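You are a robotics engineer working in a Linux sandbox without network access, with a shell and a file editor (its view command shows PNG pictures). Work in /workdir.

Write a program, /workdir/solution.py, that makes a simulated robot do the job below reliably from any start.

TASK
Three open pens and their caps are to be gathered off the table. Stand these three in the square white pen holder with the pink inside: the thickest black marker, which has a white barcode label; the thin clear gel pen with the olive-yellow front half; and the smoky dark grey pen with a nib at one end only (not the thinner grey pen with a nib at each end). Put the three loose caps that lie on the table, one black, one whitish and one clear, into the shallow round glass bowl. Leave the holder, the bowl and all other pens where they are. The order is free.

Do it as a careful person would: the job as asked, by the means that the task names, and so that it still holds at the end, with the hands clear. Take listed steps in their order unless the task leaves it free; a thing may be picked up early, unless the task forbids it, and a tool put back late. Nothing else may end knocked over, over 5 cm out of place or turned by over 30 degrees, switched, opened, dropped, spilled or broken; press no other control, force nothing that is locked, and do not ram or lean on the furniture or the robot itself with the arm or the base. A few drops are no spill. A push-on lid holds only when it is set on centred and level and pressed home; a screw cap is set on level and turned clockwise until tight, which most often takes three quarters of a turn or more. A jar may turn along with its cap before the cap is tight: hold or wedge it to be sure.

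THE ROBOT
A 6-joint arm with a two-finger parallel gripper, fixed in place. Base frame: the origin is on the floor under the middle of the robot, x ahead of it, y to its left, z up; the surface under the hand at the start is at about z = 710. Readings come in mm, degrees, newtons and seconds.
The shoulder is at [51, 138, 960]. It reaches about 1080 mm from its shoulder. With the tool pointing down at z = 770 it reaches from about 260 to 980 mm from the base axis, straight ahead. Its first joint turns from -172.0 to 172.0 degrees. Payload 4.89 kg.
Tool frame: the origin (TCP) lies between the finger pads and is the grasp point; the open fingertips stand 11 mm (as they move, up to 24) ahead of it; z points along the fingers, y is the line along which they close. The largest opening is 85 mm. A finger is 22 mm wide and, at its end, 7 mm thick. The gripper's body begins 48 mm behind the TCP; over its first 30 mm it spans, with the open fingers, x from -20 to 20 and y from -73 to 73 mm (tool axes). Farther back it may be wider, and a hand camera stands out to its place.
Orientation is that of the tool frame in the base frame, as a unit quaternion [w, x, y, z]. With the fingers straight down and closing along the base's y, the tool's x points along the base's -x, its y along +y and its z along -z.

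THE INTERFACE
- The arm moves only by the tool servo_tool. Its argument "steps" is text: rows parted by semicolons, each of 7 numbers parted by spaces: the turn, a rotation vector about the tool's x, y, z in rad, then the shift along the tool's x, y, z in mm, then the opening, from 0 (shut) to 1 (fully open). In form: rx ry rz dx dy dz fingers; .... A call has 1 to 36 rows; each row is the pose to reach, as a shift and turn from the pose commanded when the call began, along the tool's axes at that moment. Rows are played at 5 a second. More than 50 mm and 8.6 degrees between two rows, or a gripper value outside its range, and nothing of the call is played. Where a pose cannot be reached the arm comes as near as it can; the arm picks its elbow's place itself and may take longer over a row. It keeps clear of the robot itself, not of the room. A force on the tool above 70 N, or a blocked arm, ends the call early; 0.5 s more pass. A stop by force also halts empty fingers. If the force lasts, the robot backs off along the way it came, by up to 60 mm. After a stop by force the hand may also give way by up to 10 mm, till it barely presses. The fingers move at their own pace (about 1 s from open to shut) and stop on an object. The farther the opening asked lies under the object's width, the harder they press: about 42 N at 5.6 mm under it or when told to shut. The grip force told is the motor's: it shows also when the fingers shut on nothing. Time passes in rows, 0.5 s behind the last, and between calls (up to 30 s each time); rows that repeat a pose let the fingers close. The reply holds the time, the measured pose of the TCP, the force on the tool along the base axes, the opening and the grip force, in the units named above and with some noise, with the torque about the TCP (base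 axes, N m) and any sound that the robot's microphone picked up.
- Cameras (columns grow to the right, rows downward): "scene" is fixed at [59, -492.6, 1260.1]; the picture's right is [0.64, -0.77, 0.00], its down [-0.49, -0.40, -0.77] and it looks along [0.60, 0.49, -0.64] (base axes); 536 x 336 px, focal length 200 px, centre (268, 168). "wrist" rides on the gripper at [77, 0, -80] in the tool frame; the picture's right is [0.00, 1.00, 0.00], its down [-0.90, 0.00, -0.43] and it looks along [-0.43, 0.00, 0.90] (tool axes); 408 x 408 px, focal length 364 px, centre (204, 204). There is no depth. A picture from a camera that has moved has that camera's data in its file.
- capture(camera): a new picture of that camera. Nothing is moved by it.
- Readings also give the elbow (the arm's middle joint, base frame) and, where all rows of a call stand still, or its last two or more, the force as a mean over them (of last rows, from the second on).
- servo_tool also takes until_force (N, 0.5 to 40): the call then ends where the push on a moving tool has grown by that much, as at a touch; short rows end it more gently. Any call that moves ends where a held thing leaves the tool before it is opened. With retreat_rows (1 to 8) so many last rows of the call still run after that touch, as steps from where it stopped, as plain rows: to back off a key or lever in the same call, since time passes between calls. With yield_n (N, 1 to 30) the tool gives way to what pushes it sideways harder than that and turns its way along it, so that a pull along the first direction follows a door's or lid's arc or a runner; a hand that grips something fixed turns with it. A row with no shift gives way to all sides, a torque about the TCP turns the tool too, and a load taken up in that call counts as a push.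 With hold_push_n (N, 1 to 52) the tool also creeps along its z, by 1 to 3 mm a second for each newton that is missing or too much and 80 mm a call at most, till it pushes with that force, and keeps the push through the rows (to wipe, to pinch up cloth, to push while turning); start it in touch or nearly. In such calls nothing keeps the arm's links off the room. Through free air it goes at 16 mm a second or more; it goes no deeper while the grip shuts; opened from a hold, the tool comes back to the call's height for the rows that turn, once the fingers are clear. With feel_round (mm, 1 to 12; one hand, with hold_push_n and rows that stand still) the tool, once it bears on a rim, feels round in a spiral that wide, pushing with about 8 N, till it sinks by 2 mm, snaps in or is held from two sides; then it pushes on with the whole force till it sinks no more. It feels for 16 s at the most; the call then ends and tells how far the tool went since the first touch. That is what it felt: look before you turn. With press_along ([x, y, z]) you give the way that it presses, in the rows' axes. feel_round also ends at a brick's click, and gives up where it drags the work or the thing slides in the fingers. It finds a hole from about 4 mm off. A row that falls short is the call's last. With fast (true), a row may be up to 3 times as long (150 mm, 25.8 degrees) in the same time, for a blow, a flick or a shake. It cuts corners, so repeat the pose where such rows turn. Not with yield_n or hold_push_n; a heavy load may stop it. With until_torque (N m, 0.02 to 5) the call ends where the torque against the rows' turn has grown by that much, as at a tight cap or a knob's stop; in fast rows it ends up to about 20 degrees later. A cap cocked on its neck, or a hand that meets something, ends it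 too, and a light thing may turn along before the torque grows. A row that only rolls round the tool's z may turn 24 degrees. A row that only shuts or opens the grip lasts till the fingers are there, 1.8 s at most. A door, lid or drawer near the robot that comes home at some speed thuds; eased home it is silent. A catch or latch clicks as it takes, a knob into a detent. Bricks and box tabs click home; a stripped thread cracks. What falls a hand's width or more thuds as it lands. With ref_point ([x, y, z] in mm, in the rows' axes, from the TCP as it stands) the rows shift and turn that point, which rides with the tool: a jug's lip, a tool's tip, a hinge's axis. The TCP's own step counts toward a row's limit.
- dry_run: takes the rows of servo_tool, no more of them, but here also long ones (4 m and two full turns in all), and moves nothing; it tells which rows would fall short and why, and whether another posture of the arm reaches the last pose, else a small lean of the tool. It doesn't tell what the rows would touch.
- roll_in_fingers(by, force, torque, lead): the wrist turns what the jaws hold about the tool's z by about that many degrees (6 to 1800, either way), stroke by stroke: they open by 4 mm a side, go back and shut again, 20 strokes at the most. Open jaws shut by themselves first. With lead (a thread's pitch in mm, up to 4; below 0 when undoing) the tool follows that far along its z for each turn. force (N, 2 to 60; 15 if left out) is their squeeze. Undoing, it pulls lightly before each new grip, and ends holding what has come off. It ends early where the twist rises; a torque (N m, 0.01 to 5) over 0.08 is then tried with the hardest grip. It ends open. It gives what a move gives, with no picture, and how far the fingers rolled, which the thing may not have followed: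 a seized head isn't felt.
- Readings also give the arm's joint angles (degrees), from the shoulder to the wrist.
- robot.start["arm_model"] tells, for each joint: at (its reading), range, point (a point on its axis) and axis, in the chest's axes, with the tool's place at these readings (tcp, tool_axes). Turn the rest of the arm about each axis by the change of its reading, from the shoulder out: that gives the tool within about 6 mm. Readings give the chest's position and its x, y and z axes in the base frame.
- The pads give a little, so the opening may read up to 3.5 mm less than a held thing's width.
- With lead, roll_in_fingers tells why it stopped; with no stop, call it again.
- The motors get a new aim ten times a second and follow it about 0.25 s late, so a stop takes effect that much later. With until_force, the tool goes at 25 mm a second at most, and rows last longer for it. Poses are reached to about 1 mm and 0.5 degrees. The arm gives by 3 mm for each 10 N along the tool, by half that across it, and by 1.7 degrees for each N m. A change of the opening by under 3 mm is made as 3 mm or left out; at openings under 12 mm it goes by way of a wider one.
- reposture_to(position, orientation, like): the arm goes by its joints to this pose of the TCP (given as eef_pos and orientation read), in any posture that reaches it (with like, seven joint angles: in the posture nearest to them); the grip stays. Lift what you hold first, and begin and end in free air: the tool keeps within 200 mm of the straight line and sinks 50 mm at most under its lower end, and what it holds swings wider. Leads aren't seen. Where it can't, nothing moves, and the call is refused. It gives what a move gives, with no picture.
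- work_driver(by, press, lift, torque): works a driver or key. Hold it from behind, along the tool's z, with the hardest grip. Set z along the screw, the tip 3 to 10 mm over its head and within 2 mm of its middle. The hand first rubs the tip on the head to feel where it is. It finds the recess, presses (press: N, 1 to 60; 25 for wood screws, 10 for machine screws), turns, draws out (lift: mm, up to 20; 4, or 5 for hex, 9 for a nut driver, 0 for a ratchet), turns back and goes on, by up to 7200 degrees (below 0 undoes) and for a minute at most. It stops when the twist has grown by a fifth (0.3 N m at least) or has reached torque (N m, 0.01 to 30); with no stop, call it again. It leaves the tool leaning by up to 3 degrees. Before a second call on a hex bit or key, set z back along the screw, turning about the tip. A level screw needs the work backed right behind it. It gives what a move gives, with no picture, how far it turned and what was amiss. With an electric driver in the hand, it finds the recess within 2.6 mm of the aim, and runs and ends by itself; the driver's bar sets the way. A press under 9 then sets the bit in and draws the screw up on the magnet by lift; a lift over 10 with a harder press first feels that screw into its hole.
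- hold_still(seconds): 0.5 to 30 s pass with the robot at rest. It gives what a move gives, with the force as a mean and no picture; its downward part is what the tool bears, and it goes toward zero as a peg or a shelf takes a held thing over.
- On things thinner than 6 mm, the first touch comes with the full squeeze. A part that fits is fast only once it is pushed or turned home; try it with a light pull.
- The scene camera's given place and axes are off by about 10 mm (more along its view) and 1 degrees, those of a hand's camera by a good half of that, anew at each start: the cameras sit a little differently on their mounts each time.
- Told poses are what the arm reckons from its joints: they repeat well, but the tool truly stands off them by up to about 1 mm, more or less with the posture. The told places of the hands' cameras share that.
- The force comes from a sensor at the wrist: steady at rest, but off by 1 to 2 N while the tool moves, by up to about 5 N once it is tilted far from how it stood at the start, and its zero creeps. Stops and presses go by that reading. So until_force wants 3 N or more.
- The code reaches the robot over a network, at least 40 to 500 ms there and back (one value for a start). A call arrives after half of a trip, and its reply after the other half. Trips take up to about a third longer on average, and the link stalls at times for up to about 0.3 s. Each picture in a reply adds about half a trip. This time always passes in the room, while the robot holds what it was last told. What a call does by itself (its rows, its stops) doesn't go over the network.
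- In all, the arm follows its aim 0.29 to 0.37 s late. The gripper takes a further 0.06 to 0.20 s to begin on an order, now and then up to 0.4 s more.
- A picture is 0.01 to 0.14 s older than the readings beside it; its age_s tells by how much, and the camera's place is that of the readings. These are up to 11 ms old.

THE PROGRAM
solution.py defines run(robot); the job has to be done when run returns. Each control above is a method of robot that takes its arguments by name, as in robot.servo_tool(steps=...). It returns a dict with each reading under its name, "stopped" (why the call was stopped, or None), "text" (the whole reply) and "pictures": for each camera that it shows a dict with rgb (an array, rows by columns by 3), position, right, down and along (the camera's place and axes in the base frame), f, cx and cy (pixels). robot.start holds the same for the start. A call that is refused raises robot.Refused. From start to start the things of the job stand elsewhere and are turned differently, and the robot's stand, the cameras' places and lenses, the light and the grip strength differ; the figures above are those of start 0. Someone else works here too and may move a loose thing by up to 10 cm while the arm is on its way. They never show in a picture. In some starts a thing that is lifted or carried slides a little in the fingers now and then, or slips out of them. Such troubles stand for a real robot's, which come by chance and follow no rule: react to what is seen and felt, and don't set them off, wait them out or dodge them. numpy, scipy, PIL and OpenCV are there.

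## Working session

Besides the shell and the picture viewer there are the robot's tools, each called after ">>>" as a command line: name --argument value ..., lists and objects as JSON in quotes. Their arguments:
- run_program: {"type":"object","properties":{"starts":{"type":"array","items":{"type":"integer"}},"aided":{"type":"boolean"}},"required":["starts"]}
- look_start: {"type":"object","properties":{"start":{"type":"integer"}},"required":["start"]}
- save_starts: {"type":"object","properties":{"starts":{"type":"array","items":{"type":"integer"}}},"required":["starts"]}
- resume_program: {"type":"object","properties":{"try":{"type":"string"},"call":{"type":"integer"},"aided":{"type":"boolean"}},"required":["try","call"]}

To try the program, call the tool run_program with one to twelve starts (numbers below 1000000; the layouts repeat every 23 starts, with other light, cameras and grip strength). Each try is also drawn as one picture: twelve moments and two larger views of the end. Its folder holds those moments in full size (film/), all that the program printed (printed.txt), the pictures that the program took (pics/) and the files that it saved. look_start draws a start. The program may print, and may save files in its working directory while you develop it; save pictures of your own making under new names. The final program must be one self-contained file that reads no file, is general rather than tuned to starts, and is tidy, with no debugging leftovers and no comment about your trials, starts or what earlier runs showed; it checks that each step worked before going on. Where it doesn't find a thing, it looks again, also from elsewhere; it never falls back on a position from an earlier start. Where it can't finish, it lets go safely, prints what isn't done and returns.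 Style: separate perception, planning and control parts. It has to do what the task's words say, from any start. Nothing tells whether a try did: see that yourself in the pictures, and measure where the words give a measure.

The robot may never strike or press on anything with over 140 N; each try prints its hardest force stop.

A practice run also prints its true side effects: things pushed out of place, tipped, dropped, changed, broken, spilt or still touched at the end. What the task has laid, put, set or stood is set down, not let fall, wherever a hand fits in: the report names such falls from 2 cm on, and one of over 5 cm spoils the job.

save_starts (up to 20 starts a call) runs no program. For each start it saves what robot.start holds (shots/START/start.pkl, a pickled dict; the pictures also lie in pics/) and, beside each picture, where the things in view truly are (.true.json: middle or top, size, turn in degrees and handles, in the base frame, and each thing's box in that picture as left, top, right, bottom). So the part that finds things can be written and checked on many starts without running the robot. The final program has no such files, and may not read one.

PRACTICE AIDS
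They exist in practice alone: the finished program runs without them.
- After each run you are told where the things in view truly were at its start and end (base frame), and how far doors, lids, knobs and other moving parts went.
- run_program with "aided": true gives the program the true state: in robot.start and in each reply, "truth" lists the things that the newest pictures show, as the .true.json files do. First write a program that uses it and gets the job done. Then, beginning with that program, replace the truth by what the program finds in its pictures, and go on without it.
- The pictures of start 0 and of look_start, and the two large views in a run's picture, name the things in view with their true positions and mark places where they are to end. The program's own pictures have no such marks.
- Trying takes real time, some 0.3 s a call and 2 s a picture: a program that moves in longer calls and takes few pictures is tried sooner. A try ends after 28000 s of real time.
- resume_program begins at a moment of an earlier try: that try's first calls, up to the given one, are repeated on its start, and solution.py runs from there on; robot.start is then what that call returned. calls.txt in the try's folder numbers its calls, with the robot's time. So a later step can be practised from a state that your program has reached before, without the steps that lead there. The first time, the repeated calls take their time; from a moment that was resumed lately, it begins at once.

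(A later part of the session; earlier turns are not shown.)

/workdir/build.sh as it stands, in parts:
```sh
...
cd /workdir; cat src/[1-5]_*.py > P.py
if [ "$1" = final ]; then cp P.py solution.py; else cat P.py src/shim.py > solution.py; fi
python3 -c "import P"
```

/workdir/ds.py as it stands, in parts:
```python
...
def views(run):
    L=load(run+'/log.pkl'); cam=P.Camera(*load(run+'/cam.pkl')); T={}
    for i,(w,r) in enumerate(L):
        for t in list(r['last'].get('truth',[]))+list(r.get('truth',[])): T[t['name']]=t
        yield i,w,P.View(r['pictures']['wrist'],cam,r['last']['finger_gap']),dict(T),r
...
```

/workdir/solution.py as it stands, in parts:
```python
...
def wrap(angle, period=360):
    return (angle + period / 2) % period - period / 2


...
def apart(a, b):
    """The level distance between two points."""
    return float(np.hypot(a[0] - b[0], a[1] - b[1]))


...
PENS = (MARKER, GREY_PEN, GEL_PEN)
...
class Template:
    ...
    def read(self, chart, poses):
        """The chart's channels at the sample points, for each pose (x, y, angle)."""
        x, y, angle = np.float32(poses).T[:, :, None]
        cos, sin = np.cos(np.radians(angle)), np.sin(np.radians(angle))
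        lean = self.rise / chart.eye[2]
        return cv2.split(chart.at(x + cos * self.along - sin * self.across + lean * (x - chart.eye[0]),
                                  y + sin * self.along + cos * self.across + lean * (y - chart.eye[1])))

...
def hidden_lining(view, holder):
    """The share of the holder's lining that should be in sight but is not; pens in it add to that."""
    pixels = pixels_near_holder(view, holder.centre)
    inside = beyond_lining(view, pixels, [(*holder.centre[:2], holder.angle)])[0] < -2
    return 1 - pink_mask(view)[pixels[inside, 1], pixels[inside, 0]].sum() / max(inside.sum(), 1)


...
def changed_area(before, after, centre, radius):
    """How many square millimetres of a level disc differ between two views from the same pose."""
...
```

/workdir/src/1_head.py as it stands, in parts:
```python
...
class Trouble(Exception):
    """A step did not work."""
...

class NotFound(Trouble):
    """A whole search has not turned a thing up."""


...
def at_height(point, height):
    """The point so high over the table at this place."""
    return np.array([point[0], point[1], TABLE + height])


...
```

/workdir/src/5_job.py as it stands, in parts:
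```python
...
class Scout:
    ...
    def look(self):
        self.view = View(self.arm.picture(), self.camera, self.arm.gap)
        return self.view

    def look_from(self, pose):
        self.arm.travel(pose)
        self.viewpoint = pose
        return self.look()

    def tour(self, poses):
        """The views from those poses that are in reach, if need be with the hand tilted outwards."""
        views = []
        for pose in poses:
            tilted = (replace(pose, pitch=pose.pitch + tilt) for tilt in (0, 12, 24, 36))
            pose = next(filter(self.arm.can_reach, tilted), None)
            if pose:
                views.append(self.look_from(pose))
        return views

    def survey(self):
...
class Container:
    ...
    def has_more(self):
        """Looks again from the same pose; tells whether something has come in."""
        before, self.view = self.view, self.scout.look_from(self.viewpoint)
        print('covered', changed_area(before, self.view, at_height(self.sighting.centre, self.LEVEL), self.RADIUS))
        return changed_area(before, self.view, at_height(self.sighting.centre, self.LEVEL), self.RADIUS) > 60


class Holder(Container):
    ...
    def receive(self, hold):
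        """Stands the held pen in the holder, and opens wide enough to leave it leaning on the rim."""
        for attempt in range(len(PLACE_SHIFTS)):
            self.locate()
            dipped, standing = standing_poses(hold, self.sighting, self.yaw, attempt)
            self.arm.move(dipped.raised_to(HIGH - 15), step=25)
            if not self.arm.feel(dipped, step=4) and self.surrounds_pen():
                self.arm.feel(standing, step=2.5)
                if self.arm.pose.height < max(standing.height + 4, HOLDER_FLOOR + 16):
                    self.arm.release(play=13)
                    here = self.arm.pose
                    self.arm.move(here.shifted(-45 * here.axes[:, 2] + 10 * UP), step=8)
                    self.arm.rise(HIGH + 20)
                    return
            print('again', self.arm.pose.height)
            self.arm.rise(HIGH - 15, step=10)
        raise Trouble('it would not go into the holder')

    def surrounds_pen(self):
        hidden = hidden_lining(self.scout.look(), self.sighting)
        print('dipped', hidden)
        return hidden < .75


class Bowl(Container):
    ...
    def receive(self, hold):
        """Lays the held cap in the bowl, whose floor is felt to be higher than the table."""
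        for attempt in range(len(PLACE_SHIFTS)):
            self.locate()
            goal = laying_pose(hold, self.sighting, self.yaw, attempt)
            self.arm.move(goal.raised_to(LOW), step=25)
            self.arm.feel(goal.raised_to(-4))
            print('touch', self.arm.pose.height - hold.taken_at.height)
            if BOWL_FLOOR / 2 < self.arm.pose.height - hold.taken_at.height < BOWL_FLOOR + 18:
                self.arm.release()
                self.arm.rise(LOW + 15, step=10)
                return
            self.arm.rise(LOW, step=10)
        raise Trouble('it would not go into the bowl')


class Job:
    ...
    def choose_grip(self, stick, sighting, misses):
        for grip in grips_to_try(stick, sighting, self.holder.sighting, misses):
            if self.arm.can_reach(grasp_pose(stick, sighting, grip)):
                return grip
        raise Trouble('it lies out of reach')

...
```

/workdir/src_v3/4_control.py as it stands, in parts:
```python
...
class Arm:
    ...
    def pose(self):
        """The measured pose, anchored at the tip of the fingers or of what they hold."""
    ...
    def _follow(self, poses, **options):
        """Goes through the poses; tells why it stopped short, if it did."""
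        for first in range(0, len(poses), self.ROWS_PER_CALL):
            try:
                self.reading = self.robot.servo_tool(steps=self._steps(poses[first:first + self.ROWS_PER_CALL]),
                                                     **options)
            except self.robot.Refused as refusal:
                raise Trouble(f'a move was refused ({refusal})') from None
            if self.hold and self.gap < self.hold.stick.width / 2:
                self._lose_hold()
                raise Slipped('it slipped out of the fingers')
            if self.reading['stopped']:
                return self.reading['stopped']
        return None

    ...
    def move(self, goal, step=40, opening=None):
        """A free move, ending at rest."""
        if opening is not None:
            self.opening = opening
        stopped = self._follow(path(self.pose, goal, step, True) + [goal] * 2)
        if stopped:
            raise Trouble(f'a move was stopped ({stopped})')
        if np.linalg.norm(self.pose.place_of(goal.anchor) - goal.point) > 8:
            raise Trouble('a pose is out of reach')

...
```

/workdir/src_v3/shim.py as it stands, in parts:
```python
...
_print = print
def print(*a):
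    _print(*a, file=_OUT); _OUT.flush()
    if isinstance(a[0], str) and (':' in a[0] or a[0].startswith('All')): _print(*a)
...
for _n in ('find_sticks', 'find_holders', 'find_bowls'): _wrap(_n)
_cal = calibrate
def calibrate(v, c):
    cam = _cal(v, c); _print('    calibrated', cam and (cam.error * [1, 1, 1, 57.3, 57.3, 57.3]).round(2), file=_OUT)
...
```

```bash
cd /workdir && python3 - <<'EOF'
def sub(f, a, b):
    s = open(f).read(); assert s.count(a) == 1, (f, a, s.count(a)); open(f, 'w').write(s.replace(a, b))
h='src/1_head.py'
sub(h, '''class NotFound(Trouble):''', '''class OutOfReach(Trouble):
    """The arm cannot take up a pose."""


class NotFound(Trouble):''')
c='src/4_control.py'
sub(c, "raise Trouble(f'a move was refused ({refusal})') from None", "raise OutOfReach(f'a move was refused ({refusal})') from None")
sub(c, "raise Trouble('a pose is out of reach')", "raise OutOfReach('a pose is out of reach')")
j='src/5_job.py'
sub(j, """            if pose:
                views.append(self.look_from(pose))
""", """            if pose:
                with suppress(OutOfReach):
                    views.append(self.look_from(pose))
""")
sub(j, "raise Trouble('it lies out of reach')", "raise OutOfReach('it lies out of reach')")
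sub(j, """        print('covered', changed_area(before, self.view, at_height(self.sighting.centre, self.LEVEL), self.RADIUS))
""", "")
sub(j, """            print('again', self.arm.pose.height)
""", "")
sub(j, """        hidden = hidden_lining(self.scout.look(), self.sighting)
        print('dipped', hidden)
        return hidden < .75
""", """        \"\"\"Tells whether the lining shows round the dipped pen.\"\"\"
        return hidden_lining(self.scout.look(), self.sighting) < .75
""")
sub(j, """            print('touch', self.arm.pose.height - hold.taken_at.height)
""", "")
sub('src/shim.py', "_cal = calibrate\n", '''def _show(name, tag):
    f = globals()[name]
    def g(*a):
        out = f(*a); _print(tag, out, file=_OUT); return out
    globals()[name] = g
_show('changed_area', 'covered'); _show('hidden_lining', 'dipped')
_cal = calibrate
''')
EOF
./build.sh final; awk 'length>120{print FILENAME": "FNR": "length}' solution.py; python3 -m pyflakes solution.py 2>&1 | head; wc -l solution.py; sed -n '/^# The job/,$p' solution.py
```

```text
solution.py: 921: 121
python3.13: No module named pyflakes
1196 solution.py
# The job
# ======================================================================================

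def best_of(sightings, least):
    return sightings[0] if sightings and sightings[0].score > least else None


def is_near(sighting):
    return 300 < apart(sighting.centre, (0, 0)) < 1120


def is_same(stick, one, other):
    """Tells whether two sightings agree; a cap may be taken either way round."""
    return apart(one.centre, other.centre) < 6 and abs(wrap(one.angle - other.angle, 360 if stick in PENS else 180)) < 12


class Scout:
    """Moves the camera about to find things."""

    def __init__(self, arm):
        self.arm = arm
        self.camera = Camera.as_told(arm.reading, arm.picture())
        self.view = self.viewpoint = None   # the latest ones
        self.overview = []
        self.sweeps = 0
        self.inland = None      # a place well inside the table

    def look(self):
        self.view = View(self.arm.picture(), self.camera, self.arm.gap)
        return self.view

    def look_from(self, pose):
        self.arm.travel(pose)
        self.viewpoint = pose
        return self.look()

    def tour(self, poses):
        """The views from those poses that are in reach, if need be with the hand tilted outwards."""
        views = []
        for pose in poses:
            tilted = (replace(pose, pitch=pose.pitch + tilt) for tilt in (0, 12, 24, 36))
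            pose = next(filter(self.arm.can_reach, tilted), None)
            if pose:
                with suppress(OutOfReach):
                    views.append(self.look_from(pose))
        return views

    def survey(self):
        self.overview = self.tour(survey_viewpoints(self.camera, self.sweeps))
        self.sweeps += 1
        return self.overview

    def calibrate(self):
        """Corrects the camera's mount by looking at the pens from all sides."""
        for _ in range(2):
            leads = [replace(lead, score=lead.score / pen.sure)
                     for view in self.survey() for pen in PENS for lead in find_sticks(view, pen)
                     if is_near(lead)]
            for lead in distinct(leads, 80)[:2]:
                views = self.tour(calibration_viewpoints(self.camera, lead.centre))
                camera = calibrate(views, lead.centre) if len(views) > 3 else None
                if camera:
                    self.camera, self.inland = camera, lead.centre
                    self.overview = [View(view.picture, camera) for view in self.overview]
                    return
        raise Trouble('the camera could not be calibrated')

    def close_in(self, find, aim, sure, lead):
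        """Looks closely at a lead, until the thing is seen surely and about where the camera was aimed."""
        for retry in range(3):
            seen = best_of([s for view in self.tour([aim(lead, retry)]) for s in find(view)], sure / 2)
            if seen is None or seen.score > sure and apart(seen.centre, lead.centre) < 35:
                return seen
            lead = seen
        return None

    def search(self, name, find, aim, sure, last_seen):
        """Follows up leads: the last known place, what lies around it, and then new surveys."""
        def leads_in(views):
            leads = distinct([s for view in views for s in find(view) if s.score > .4 * sure and is_near(s)], 30)
            return [lead for lead in leads[:3] if lead.score > leads[0].score / 2]

        def all_leads():
            known = [last_seen] if last_seen else leads_in(self.overview)
            if known:
                yield known[0]
                yield from leads_in(self.tour(nearby_viewpoints(self.camera, known[0].centre)))
                yield from known[1:]
            if not self.arm.hold:
                yield from leads_in(self.survey())
                yield from leads_in(self.survey())

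        for lead in all_leads():
            found = self.close_in(find, aim, sure, lead)
            if found:
                return found
        raise (Trouble if self.arm.hold else NotFound)(f'the {name} was not found')


class Container:
    """Keeps track of a container, and of how it looked inside when it was last seen."""

    def __init__(self, arm, scout):
        self.arm, self.scout = arm, scout
        self.sighting = self.view = self.viewpoint = None
        self.yaw = None     # kept from thing to thing, so that each has a place of its own

    def locate(self):
        self.sighting = self.scout.search(self.NAME, self.find, self.aim, self.SURE, self.sighting)
        self.view, self.viewpoint = self.scout.view, self.scout.viewpoint
        self.yaw = self.facing()

    def has_more(self):
        """Looks again from the same pose; tells whether something has come in."""
        before, self.view = self.view, self.scout.look_from(self.viewpoint)
        return changed_area(before, self.view, at_height(self.sighting.centre, self.LEVEL), self.RADIUS) > 60


class Holder(Container):
    NAME, SURE, LEVEL, RADIUS = 'holder', .72, HOLDER_RIM, 38

    def find(self, view):
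        return find_holders(view)

    def aim(self, lead, retry):
        return holder_viewpoint(self.scout.camera, lead, retry)

    def facing(self):
        return holder_facing(self.sighting, self.yaw)

    def receive(self, hold):
        """Stands the held pen in the holder, and opens wide enough to leave it leaning on the rim."""
        for attempt in range(len(PLACE_SHIFTS)):
            self.locate()
            dipped, standing = standing_poses(hold, self.sighting, self.yaw, attempt)
            self.arm.move(dipped.raised_to(HIGH - 15), step=25)
            if not self.arm.feel(dipped, step=4) and self.surrounds_pen():
                self.arm.feel(standing, step=2.5)
                if self.arm.pose.height < max(standing.height + 4, HOLDER_FLOOR + 16):
                    self.arm.release(play=13)
                    here = self.arm.pose
                    self.arm.move(here.shifted(-45 * here.axes[:, 2] + 10 * UP), step=8)
                    self.arm.rise(HIGH + 20)
                    return
            self.arm.rise(HIGH - 15, step=10)
        raise Trouble('it would not go into the holder')

    def surrounds_pen(self):
        """Tells whether the lining shows round the dipped pen."""
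        return hidden_lining(self.scout.look(), self.sighting) < .75


class Bowl(Container):
    NAME, SURE, LEVEL, RADIUS = 'bowl', .5, BOWL_FLOOR + 5, BOWL_RADIUS - 9

    def find(self, view):
        return find_bowls(view)

    def aim(self, lead, retry):
        return bowl_viewpoint(self.scout.inland, lead, retry)

    def facing(self):
        return wrist_yaw(self.viewpoint.yaw if self.yaw is None else self.yaw, self.sighting.centre)

    def receive(self, hold):
        """Lays the held cap in the bowl, whose floor is felt to be higher than the table."""
        for attempt in range(len(PLACE_SHIFTS)):
            self.locate()
            goal = laying_pose(hold, self.sighting, self.yaw, attempt)
            self.arm.move(goal.raised_to(LOW), step=25)
            self.arm.feel(goal.raised_to(-4))
            if BOWL_FLOOR / 2 < self.arm.pose.height - hold.taken_at.height < BOWL_FLOOR + 18:
                self.arm.release()
                self.arm.rise(LOW + 15, step=10)
                return
            self.arm.rise(LOW, step=10)
        raise Trouble('it would not go into the bowl')


class Job:
    ATTEMPTS = 8

    def __init__(self, robot):
        self.arm = Arm(robot)
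        self.scout = Scout(self.arm)
        self.holder, self.bowl = Holder(self.arm, self.scout), Bowl(self.arm, self.scout)
        self.last_seen = {}
        self.left = list(PENS + CAPS)

    def run(self):
        self.scout.calibrate()
        for stick in 2 * self.left:
            if stick in self.left and self.gather(stick, self.holder if stick in PENS else self.bowl):
                self.left.remove(stick)
        self.arm.rise(HIGH + 50)

    def gather(self, stick, container):
        """Brings a pen or a cap into its container; tells whether it got there."""
        misses = 0
        for _ in range(self.ATTEMPTS):
            try:
                if self.deliver(stick, container, misses):
                    return True
            except Trouble as trouble:
                print(f'{stick.name}: {trouble}')
                misses += 1
                self.free_hand()
                if isinstance(trouble, NotFound):
                    break
        return False

    def deliver(self, stick, container, misses):
        if container.sighting is None:
            container.locate()
        sighting = self.last_seen[stick] = self.scout.search(
            stick.name, partial(self.find, stick), partial(stick_viewpoint, self.scout.camera, stick),
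            stick.sure, self.last_seen.get(stick))
        if stick in CAPS and apart(sighting.centre, container.sighting.centre) < BOWL_RADIUS - 12:
            return True
        try:
            self.pick(stick, *self.hover(stick, sighting, misses), misses)
            container.receive(self.arm.hold)
        except Slipped as slip:
            print(f'{stick.name}: {slip}')
        self.last_seen[stick] = replace(sighting, centre=at_height(self.arm.let_go_at, 0))
        return apart(self.arm.let_go_at, container.sighting.centre) < 80 and container.has_more()

    def find(self, stick, view, area=None):
        """Likely places of a stick, but for those where the holder is what the camera sees."""
        holder = self.holder.sighting
        return [seen for seen in find_sticks(view, stick, area) if not (holder and is_behind(holder, seen, view))]

    def choose_grip(self, stick, sighting, misses):
        for grip in grips_to_try(stick, sighting, self.holder.sighting, misses):
            if self.arm.can_reach(grasp_pose(stick, sighting, grip)):
                return grip
        raise OutOfReach('it lies out of reach')

    def hover(self, stick, sighting, misses):
        """Brings the hand over the stick until a fresh picture shows it as expected; gives that and the grasp."""
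        for _ in range(3):
            grip = self.choose_grip(stick, sighting, misses)
            view = self.scout.look_from(hover_pose(grasp_pose(stick, sighting, grip), misses))
            seen = self.find(stick, view, (sighting.centre, stick.length / 2 + 50))
            best = best_of(seen, stick.sure / 2)
            if best and is_same(stick, best, sighting):
                return best, grasp_pose(stick, best, grip)
            sighting = best_of(seen, stick.sure)
            if sighting is None:
                break
        raise Trouble('it is no longer where it was')

    def pick(self, stick, sighting, grasp, misses):
        """Feels for the table beside the stick and shuts just over it; after misses, a higher touch will do."""
        self.arm.move(grasp.raised_to(BOWL_RIM + 4), step=8, opening=grasp_opening(stick))
        self.arm.feel(grasp.raised_to(-4))
        touch = self.arm.pose.anchored(grasp.anchor).height
        if touch > 3 + 1.5 * misses:
            raise Trouble('the fingers came down on something')
        self.arm.move(grasp.raised_to(touch + grasp_height(stick) * (touch < 3)))
        if not self.arm.grip(Hold.from_grasp(stick, sighting, self.arm.pose)):
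            raise Trouble('the fingers did not get it')
        self.arm.move(grasp.raised_to(LOW), step=12)

    def free_hand(self):
        """Sets down what is held where it was taken, and lifts the hand."""
        if self.arm.hold:
            place = self.arm.hold.taken_at
            with suppress(Trouble):
                self.arm.travel(place.shifted(30 * UP))
                self.arm.feel(place.shifted(-4 * UP))
        with suppress(Trouble):
            if self.arm.hold:
                self.arm.feel(self.arm.pose.raised_to(-4), step=4)
        with suppress(Trouble):
            self.arm.release()
            self.arm.rise(HIGH, step=15)


def run(robot):
    job = Job(robot)
    try:
        job.run()
    except Trouble as trouble:
        print(trouble)
    if job.left:
        print('Not done: ' + ', '.join(stick.name for stick in job.left))
    else:
        print('All three pens stand in the holder and all three caps lie in the bowl.')
```

```bash
cd /workdir && awk 'length > 120 {print FILENAME": "FNR": "length}' src/[1-5]*.py; grep -n "def is_same" -A12 src/5_job.py; cat build.sh; wc -l src/*.py solution.py
```

```text
src/5_job.py: 15: 121
13:def is_same(stick, one, other):
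14-    """Tells whether two sightings agree; a cap may be taken either way round."""
15-    return apart(one.centre, other.centre) < 6 and abs(wrap(one.angle - other.angle, 360 if stick in PENS else 180)) < 12
16-
17-
18-class Scout:
19-    """Moves the camera about to find things."""
20-
21-    def __init__(self, arm):
22-        self.arm = arm
23-        self.camera = Camera.as_told(arm.reading, arm.picture())
24-        self.view = self.viewpoint = None   # the latest ones
25-        self.overview = []
#!/bin/bash
cd /workdir; cat src/[1-5]_*.py > P.py
if [ "$1" = final ]; then cp P.py solution.py; else cat P.py src/shim.py > solution.py; fi
python3 -c "import P"
   124 src/1_head.py
   438 src/2_perception.py
   233 src/3_planning.py
   111 src/4_control.py
   290 src/5_job.py
    64 src/shim.py
  1196 solution.py
  2456 total
```

```bash
cd /workdir && python3 - <<'E'
p='src/5_job.py'
s=open(p).read()
s=s.replace("""    return apart(one.centre, other.centre) < 6 and abs(wrap(one.angle - other.angle, 360 if stick in PENS else 180)) < 12
""","""    period = 360 if stick in PENS else 180
    return apart(one.centre, other.centre) < 6 and abs(wrap(one.angle - other.angle, period)) < 12
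""")
open(p,'w').write(s)
E
./build.sh final; sed -n 1,330p solution.py
```

```text
"""Stands three open pens in the pen holder and lays three loose caps in the glass bowl.

Lengths are in mm and angles in degrees, in the base frame unless told otherwise.
The parts: what the things look like, perception, planning, control, and the job.
"""
from contextlib import suppress
from dataclasses import dataclass, replace
from functools import cached_property, lru_cache, partial

import cv2
import numpy as np
from scipy.optimize import least_squares
from scipy.spatial.transform import Rotation

TABLE = 710.0
OPEN = 85.0
UP = np.array([0.0, 0.0, 1.0])


class Trouble(Exception):
    """A step did not work."""


class Slipped(Trouble):
    """The held thing has left the fingers."""


class OutOfReach(Trouble):
    """The arm cannot take up a pose."""


class NotFound(Trouble):
    """A whole search has not turned a thing up."""


def heading(angle):
    """The level unit vector at this angle from the base's x."""
    return np.array([np.cos(np.radians(angle)), np.sin(np.radians(angle)), 0.0])


def bearing(vector):
    return np.degrees(np.arctan2(vector[1], vector[0]))


def wrap(angle, period=360):
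    return (angle + period / 2) % period - period / 2


def at_height(point, height):
    """The point so high over the table at this place."""
    return np.array([point[0], point[1], TABLE + height])


def apart(a, b):
    """The level distance between two points."""
    return float(np.hypot(a[0] - b[0], a[1] - b[1]))


# ======================================================================================
# The things
# ======================================================================================

@dataclass(frozen=True)
class Stick:
    """A pen or a cap. Its axis runs to the nib, or to the cap's mouth.

    Each look (one for each way it may have rolled) is a list of bands, painted in order:
    from, to (along the axis), right, left (across it), brightness against the bare table,
    the tolerance of that, and yellowness. The first band is the one that is sought first.
    """
    name: str
    length: float
    width: float
    sure: float         # the score at which a close look is believed
    grips: tuple        # places along the axis where it can be taken, the best first
    looks: tuple
    opaque: bool = False
    glossy: bool = False    # lamps draw bright lines on it


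def rolled(bands, radius, roll):
    """What shows from above of bands that are wrapped round a barrel; its sides get less light."""
    shade = .7 + .3 * np.cos(np.radians(roll))
    edges = [radius * np.sin(np.radians(np.clip(np.add(band[2:4], roll), -90, 90))) for band in bands]
    return tuple((*band[:2], right, left, shade * band[4], *band[5:])
                 for band, (right, left) in zip(bands, edges) if left - right > .5)


_MARKER = ((26.5, 35, -8, 8, .2, .12, 0), (-61, -52, -8, 8, .24, .14, -.01),
           (-52.5, 26.5, -8, 8, .18, .12, 0), (35, 45, -6, 6, .17, .1, 0),
           (45, 53, -4, 4, .2, .12, 0), (53, 60, -1.5, 1.5, .25, .15, 0))
_LABEL = ((-52.5, 26.5, -56, 56, 1.15, .3, -.02), (-45, -23, -30, 30, .65, .2, -.02),
          (-15, -9, -22, 22, .6, .3, -.01), (14, 25, -54, 0, 1.2, .3, .18))     # across it, in degrees
_GREY_PEN = ((23, 47, -4.7, 4.7, .6, .12, -.07), (-41, 23, -5, 5, .39, .1, -.04),
             (-58, -41, -5, 5, .55, .1, -.07), (47, 51, -3.5, 3.5, .45, .12, -.04),
             (51, 56, -1.5, 1.5, .3, .12, 0))
_GEL_PEN = ((-4, 61, -2, 2, .65, .12, .32), (61, 65, -1, 1, .7, .12, .15),
            (-59, -4, -3.5, 3.5, .7, .15, .012), (-59, -4, -1.5, 1.5, .97, .15, .015),
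            (-67, -59, -4, 4, .95, .15, .04))
_BLACK_CAP = ((-12, 20, -7.5, 7.5, .2, .1, 0), (-20, -12, -6, 6, .22, .12, 0))
_WHITISH_CAP = ((-21, -13, -4.7, 4.7, .97, .1, -.07), (-27, -21, -5, 5, 1.07, .1, -.04),
                (-13, 27, -6.5, 6.5, .79, .1, -.01), (-5, 26, -5, 5, .9, .1, -.015),
                (-13, -5, -4.5, 4.5, .76, .12, -.015))
_CLEAR_CAP = ((-15, 21, -4.3, 4.3, .8, .1, .045), (-22, -17, -4.3, 4.3, .45, .12, .02),
              (-17, -15, -4.3, 4.3, .62, .15, .04))
_CLIPS = ((-18, 11, -6.5, -4.5, .35, .15, 0), (-18, 11, 4.5, 6.5, .35, .15, 0),
          (-18, 11, -1.5, 1.5, .25, .15, 0))

MARKER = Stick('black marker', 122, 16, .34, (-57, 43, -48),
               tuple(_MARKER + rolled(_LABEL, 8, roll) for roll in (0, 180, -22, 22, -45, 45, -70, 70, -100, 100)),
               opaque=True)
GREY_PEN = Stick('smoky grey pen', 116, 10, .24, (-54, 46, -45), (_GREY_PEN,), glossy=True)
GEL_PEN = Stick('olive gel pen', 134, 8, .55, (-59, 44, -48), (_GEL_PEN,))
BLACK_CAP = Stick('black cap', 38, 16, .38, (0, 11, -11), (_BLACK_CAP,), opaque=True, glossy=True)
WHITISH_CAP = Stick('whitish cap', 54, 13, .3, (-6, 15, -19), (_WHITISH_CAP,), glossy=True)
CLEAR_CAP = Stick('clear cap', 44, 10, .52, (0, 14, -14), tuple(_CLEAR_CAP + (clip,) for clip in _CLIPS))
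PENS = (MARKER, GREY_PEN, GEL_PEN)
CAPS = (BLACK_CAP, WHITISH_CAP, CLEAR_CAP)

HOLDER_RIM, HOLDER_LINING, HOLDER_FLOOR = 100, 83, 4    # heights over the table
HOLDER_HALF, HOLDER_CORNER = 31.8, 9.5                  # of its opening
BOWL_RIM, BOWL_FLOOR, BOWL_RADIUS = 41, 7, 57


# ======================================================================================
# Perception
# ======================================================================================

def camera_axes(picture):
    axes = np.column_stack([picture[key] for key in ('right', 'down', 'along')])
    return Rotation.from_matrix(axes).as_matrix()


def tool_pose(reading):
    w, x, y, z = reading['orientation']
    return np.array(reading['eef_pos'], float), Rotation.from_quat([x, y, z, w]).as_matrix()


@dataclass(frozen=True)
class Camera:
    """The hand's camera: its told mount in the tool frame, and what it is off by."""
    place: np.ndarray
    axes: np.ndarray
    error: np.ndarray   # a shift and a turn (rad) in its own axes

    @classmethod
    def as_told(cls, reading, picture):
        tcp, tool = tool_pose(reading)
        return cls(tool.T @ (picture['position'] - tcp), tool.T @ camera_axes(picture), np.zeros(6))


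@dataclass(frozen=True)
class Sighting:
    centre: np.ndarray
    angle: float
    score: float


class View:
    """A picture of the hand's camera, with its geometry."""

    def __init__(self, picture, camera, gap=OPEN):
        told = camera_axes(picture)
        self.picture, self.camera, self.gap = picture, camera, gap
        self.rgb, self.focal = picture['rgb'], picture['f']
        self.middle = np.array([picture['cx'], picture['cy']]) - .5
        self.place = picture['position'] + told @ camera.error[:3]
        self.axes = told @ Rotation.from_rotvec(camera.error[3:]).as_matrix()
        self.tool = told @ camera.axes.T
        self.tcp = picture['position'] - self.tool @ camera.place

    def project(self, points):
        local = (points - self.place) @ self.axes
        return self.focal * local[..., :2] / np.maximum(local[..., 2:], 1) + self.middle

    def rays(self, pixels):
        slopes = (pixels - self.middle) / self.focal
        return np.concatenate([slopes, np.ones_like(slopes[..., :1])], -1) @ self.axes.T

    def cast(self, pixels, height):
        """Where the pixels' rays meet the level plane so high over the table."""
        rays = self.rays(pixels)
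        return self.place + rays * (TABLE + height - self.place[2]) / np.minimum(rays[..., 2:], -.05)

    def sample(self, image, points):
        """The image's values at a grid of points; zero outside it."""
        return cv2.remap(image, np.float32(self.project(points)), None, cv2.INTER_LINEAR)

    @cached_property
    def footprint(self):
        """The middle and the half width of the table area in view."""
        middle = self.cast(self.middle - (0, 15), 0)
        return middle, .72 * np.linalg.norm(middle - self.place)

    @cached_property
    def unhidden(self):
        """1 where no finger is in the way."""
        mask = np.ones(self.rgb.shape[:2], np.uint8)
        margin = 2 if self.camera.error.any() else 12
        inner = self.gap / 2
        tip = np.sqrt(57.5 ** 2 - (inner - 5.5) ** 2) - 33
        for side in (-1, 1):
            for half, thick, front, back in ((11, 14, tip, tip - 45), (18, 45, tip - 32, -50)):
                box = [(x * (half + margin), side * y, z) for x in (-1, 1)
                       for y in (inner - margin, inner + thick + margin) for z in (front + margin, back)]
                corners = self.project(self.tcp + np.array(box) @ self.tool.T)
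                cv2.fillConvexPoly(mask, cv2.convexHull(np.int32(corners.round())), 0)
        return mask

    @cached_property
    def contrast(self):
        """Brightness and yellowness of each pixel against the bare table around it."""
        rgb = np.float32(self.rgb)
        small = cv2.resize(rgb, None, fx=.25, fy=.25, interpolation=cv2.INTER_AREA)
        pitch = 4 * np.linalg.norm(self.cast(self.middle, 0) - self.place) / self.focal
        seen = cv2.resize(self.unhidden, small.shape[1::-1], interpolation=cv2.INTER_NEAREST) > 0
        light = small.mean(2)
        usual = np.median(small[seen & (light >= np.percentile(light[seen], 40))], 0) + 1
        ratio = small / usual
        bare = seen & (ratio.mean(2) > .62) & (np.ptp(ratio, axis=2) < .12 * ratio.mean(2))
        weight = np.float32(np.dstack([bare] * 3))
        filling = (blurred(small * weight, 20 / pitch) + 1e-3 * usual) / (blurred(weight, 20 / pitch) + 1e-3)
        table = cv2.medianBlur(np.uint8(np.where(weight > 0, small, filling)), 2 * round(22 / pitch) + 1)
        table = cv2.resize(blurred(np.float32(table), 1.5), rgb.shape[1::-1])
        red, green, blue = np.moveaxis(rgb / np.maximum(table, 8), 2, 0)
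        return np.dstack([(red + green + blue) / 3, (red + green) / 2 - blue])


def blurred(image, sigma):
    return cv2.GaussianBlur(image, (0, 0), sigma)


def level_grid(centre, reach, pitch, height):
    steps = np.arange(-reach, reach, pitch)
    x, y = np.meshgrid(centre[0] + steps, centre[1] + steps, indexing='ij')
    return np.dstack([x, y, np.full_like(x, TABLE + height)])


def with_detail(colour, pitch):
    """Brightness, yellowness, and brightness without its soft shadows."""
    light = np.minimum(colour[..., 0], 1.3)
    return np.dstack([light, colour[..., 1], light - blurred(light, 3 / pitch)])


def climb(scores, start, steps, rounds=14):
    """Pattern search for the best score; `scores` rates many poses at once."""
    moves = np.array(np.meshgrid(*[(0, -1, 1)] * len(start))).reshape(len(start), -1).T
    best, steps = np.array(start, float), np.array(steps, float)
    for _ in range(rounds):
        values = scores(best + moves * steps)
        winner = np.argmax(values)
        best = best + moves[winner] * steps
        if winner == 0:
            steps /= 2
    return best, float(values[winner])


def distinct(sightings, distance):
    """The sightings, best first, without those that lie near a better one."""
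    kept = []
    for sighting in sorted(sightings, key=lambda s: -s.score):
        if all(apart(sighting.centre, other.centre) > distance for other in kept):
            kept.append(sighting)
    return kept


class Chart:
    """A view as a map of a level plane: brightness, yellowness, detail, and whether it is seen."""

    def __init__(self, view, centre, reach, height, pitch, blur, dim_glints=False):
        self.pitch = float(pitch)
        self.points = level_grid(centre, reach, pitch, height)
        self.origin = np.float32(self.points[0, 0])
        self.eye = np.float32(view.place - (0, 0, TABLE + height))
        self.seen = view.sample(view.unhidden, self.points) > 0
        colour = view.sample(view.contrast, self.points)
        colour[~self.seen] = (1, 0)
        if dim_glints:
            size = 2 * round(2.4 / pitch) + 1
            matt = cv2.morphologyEx(colour[..., 0], cv2.MORPH_OPEN, np.ones((size, size)))
            colour[..., 0] = np.minimum(colour[..., 0], matt + .15)
        self.image = np.dstack([with_detail(blurred(colour, blur / pitch), pitch), self.seen])

    def at(self, x, y):
        rows, columns = (x - self.origin[0]) / self.pitch, (y - self.origin[1]) / self.pitch
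        return cv2.remap(self.image, np.float32(columns), np.float32(rows), cv2.INTER_LINEAR,
                         borderValue=(1, 0, 0, 0))


class Template:
    """One look of a stick with a margin of table, as sample points grouped into cells."""
    PITCH = .5

    def __init__(self, stick, look, blur, stride):
        end, side = stick.length / 2, stick.width / 2
        along, across = np.meshgrid(np.arange(-end - 16, end + 16.1, self.PITCH),
                                    np.arange(-side - 12, side + 12.1, self.PITCH), indexing='ij')
        band = np.full(along.shape, -1)
        for index, (back, front, right, left, *_) in enumerate(look):
            band[(along >= back) & (along <= front) & (across > right - .1) & (across < left + .1)] = index
        body = np.float32(band >= 0)
        paint = np.float32([row[4:] for row in look] + [(1, .2, 0)])[band]
        paint[..., 0] -= (1 - body) * (.8 if stick.opaque else .5) * blurred(body, 5 / self.PITCH)
        paint = blurred(paint, blur / self.PITCH)
        radius = body.sum(1, keepdims=True) * self.PITCH / 2

        chosen = np.zeros(along.shape, bool)
        skips = [int(step / self.PITCH) for step in stride]
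        chosen[tuple(slice((n - 1) % skip // 2, None, skip) for n, skip in zip(along.shape, skips))] = True
        chosen &= (np.abs(across) <= side + 4) & (np.abs(along) <= end + 10)
        self.along, self.across = np.float32(along[chosen]), np.float32(across[chosen])
        self.rise = np.float32(np.sqrt(np.maximum(radius ** 2 - across ** 2, 0))[chosen] * stick.opaque)
        self.light, self.yellow, self.detail = with_detail(paint[..., ::2], self.PITCH)[chosen].T
        self._group(band[chosen], paint[chosen, 1], end, stride[0] * stride[1])

    def _group(self, band, slack, end, point_area):
        """Cuts the bands into cells. Flanks count little, as neighbours and shadows lie there."""
        flank, beyond = -1, -2
        keys = np.column_stack([band, np.round(self.along / 18), np.sign(self.across) * (np.abs(self.across) > 3)])
        keys[self.along > end + 4] = (beyond, 1, 0)
        keys[self.along < -end - 4] = (beyond, -1, 0)
        keys, cell, sizes = np.unique(keys, axis=0, return_inverse=True, return_counts=True)
        self.cells = np.float32((cell.reshape(-1, 1) == np.arange(len(keys))) / sizes)
        slack = slack @ self.cells
        self.tolerance = np.array([slack, .12 * slack + .25 * np.abs(self.yellow @ self.cells)])
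        kind = np.select([keys[:, 0] == flank, keys[:, 0] == beyond], [.15, 1.5], 1)
        self.weight = np.float32(kind * np.minimum(sizes * point_area / 60, 1))

    def read(self, chart, poses):
        """The chart's channels at the sample points, for each pose (x, y, angle)."""
```

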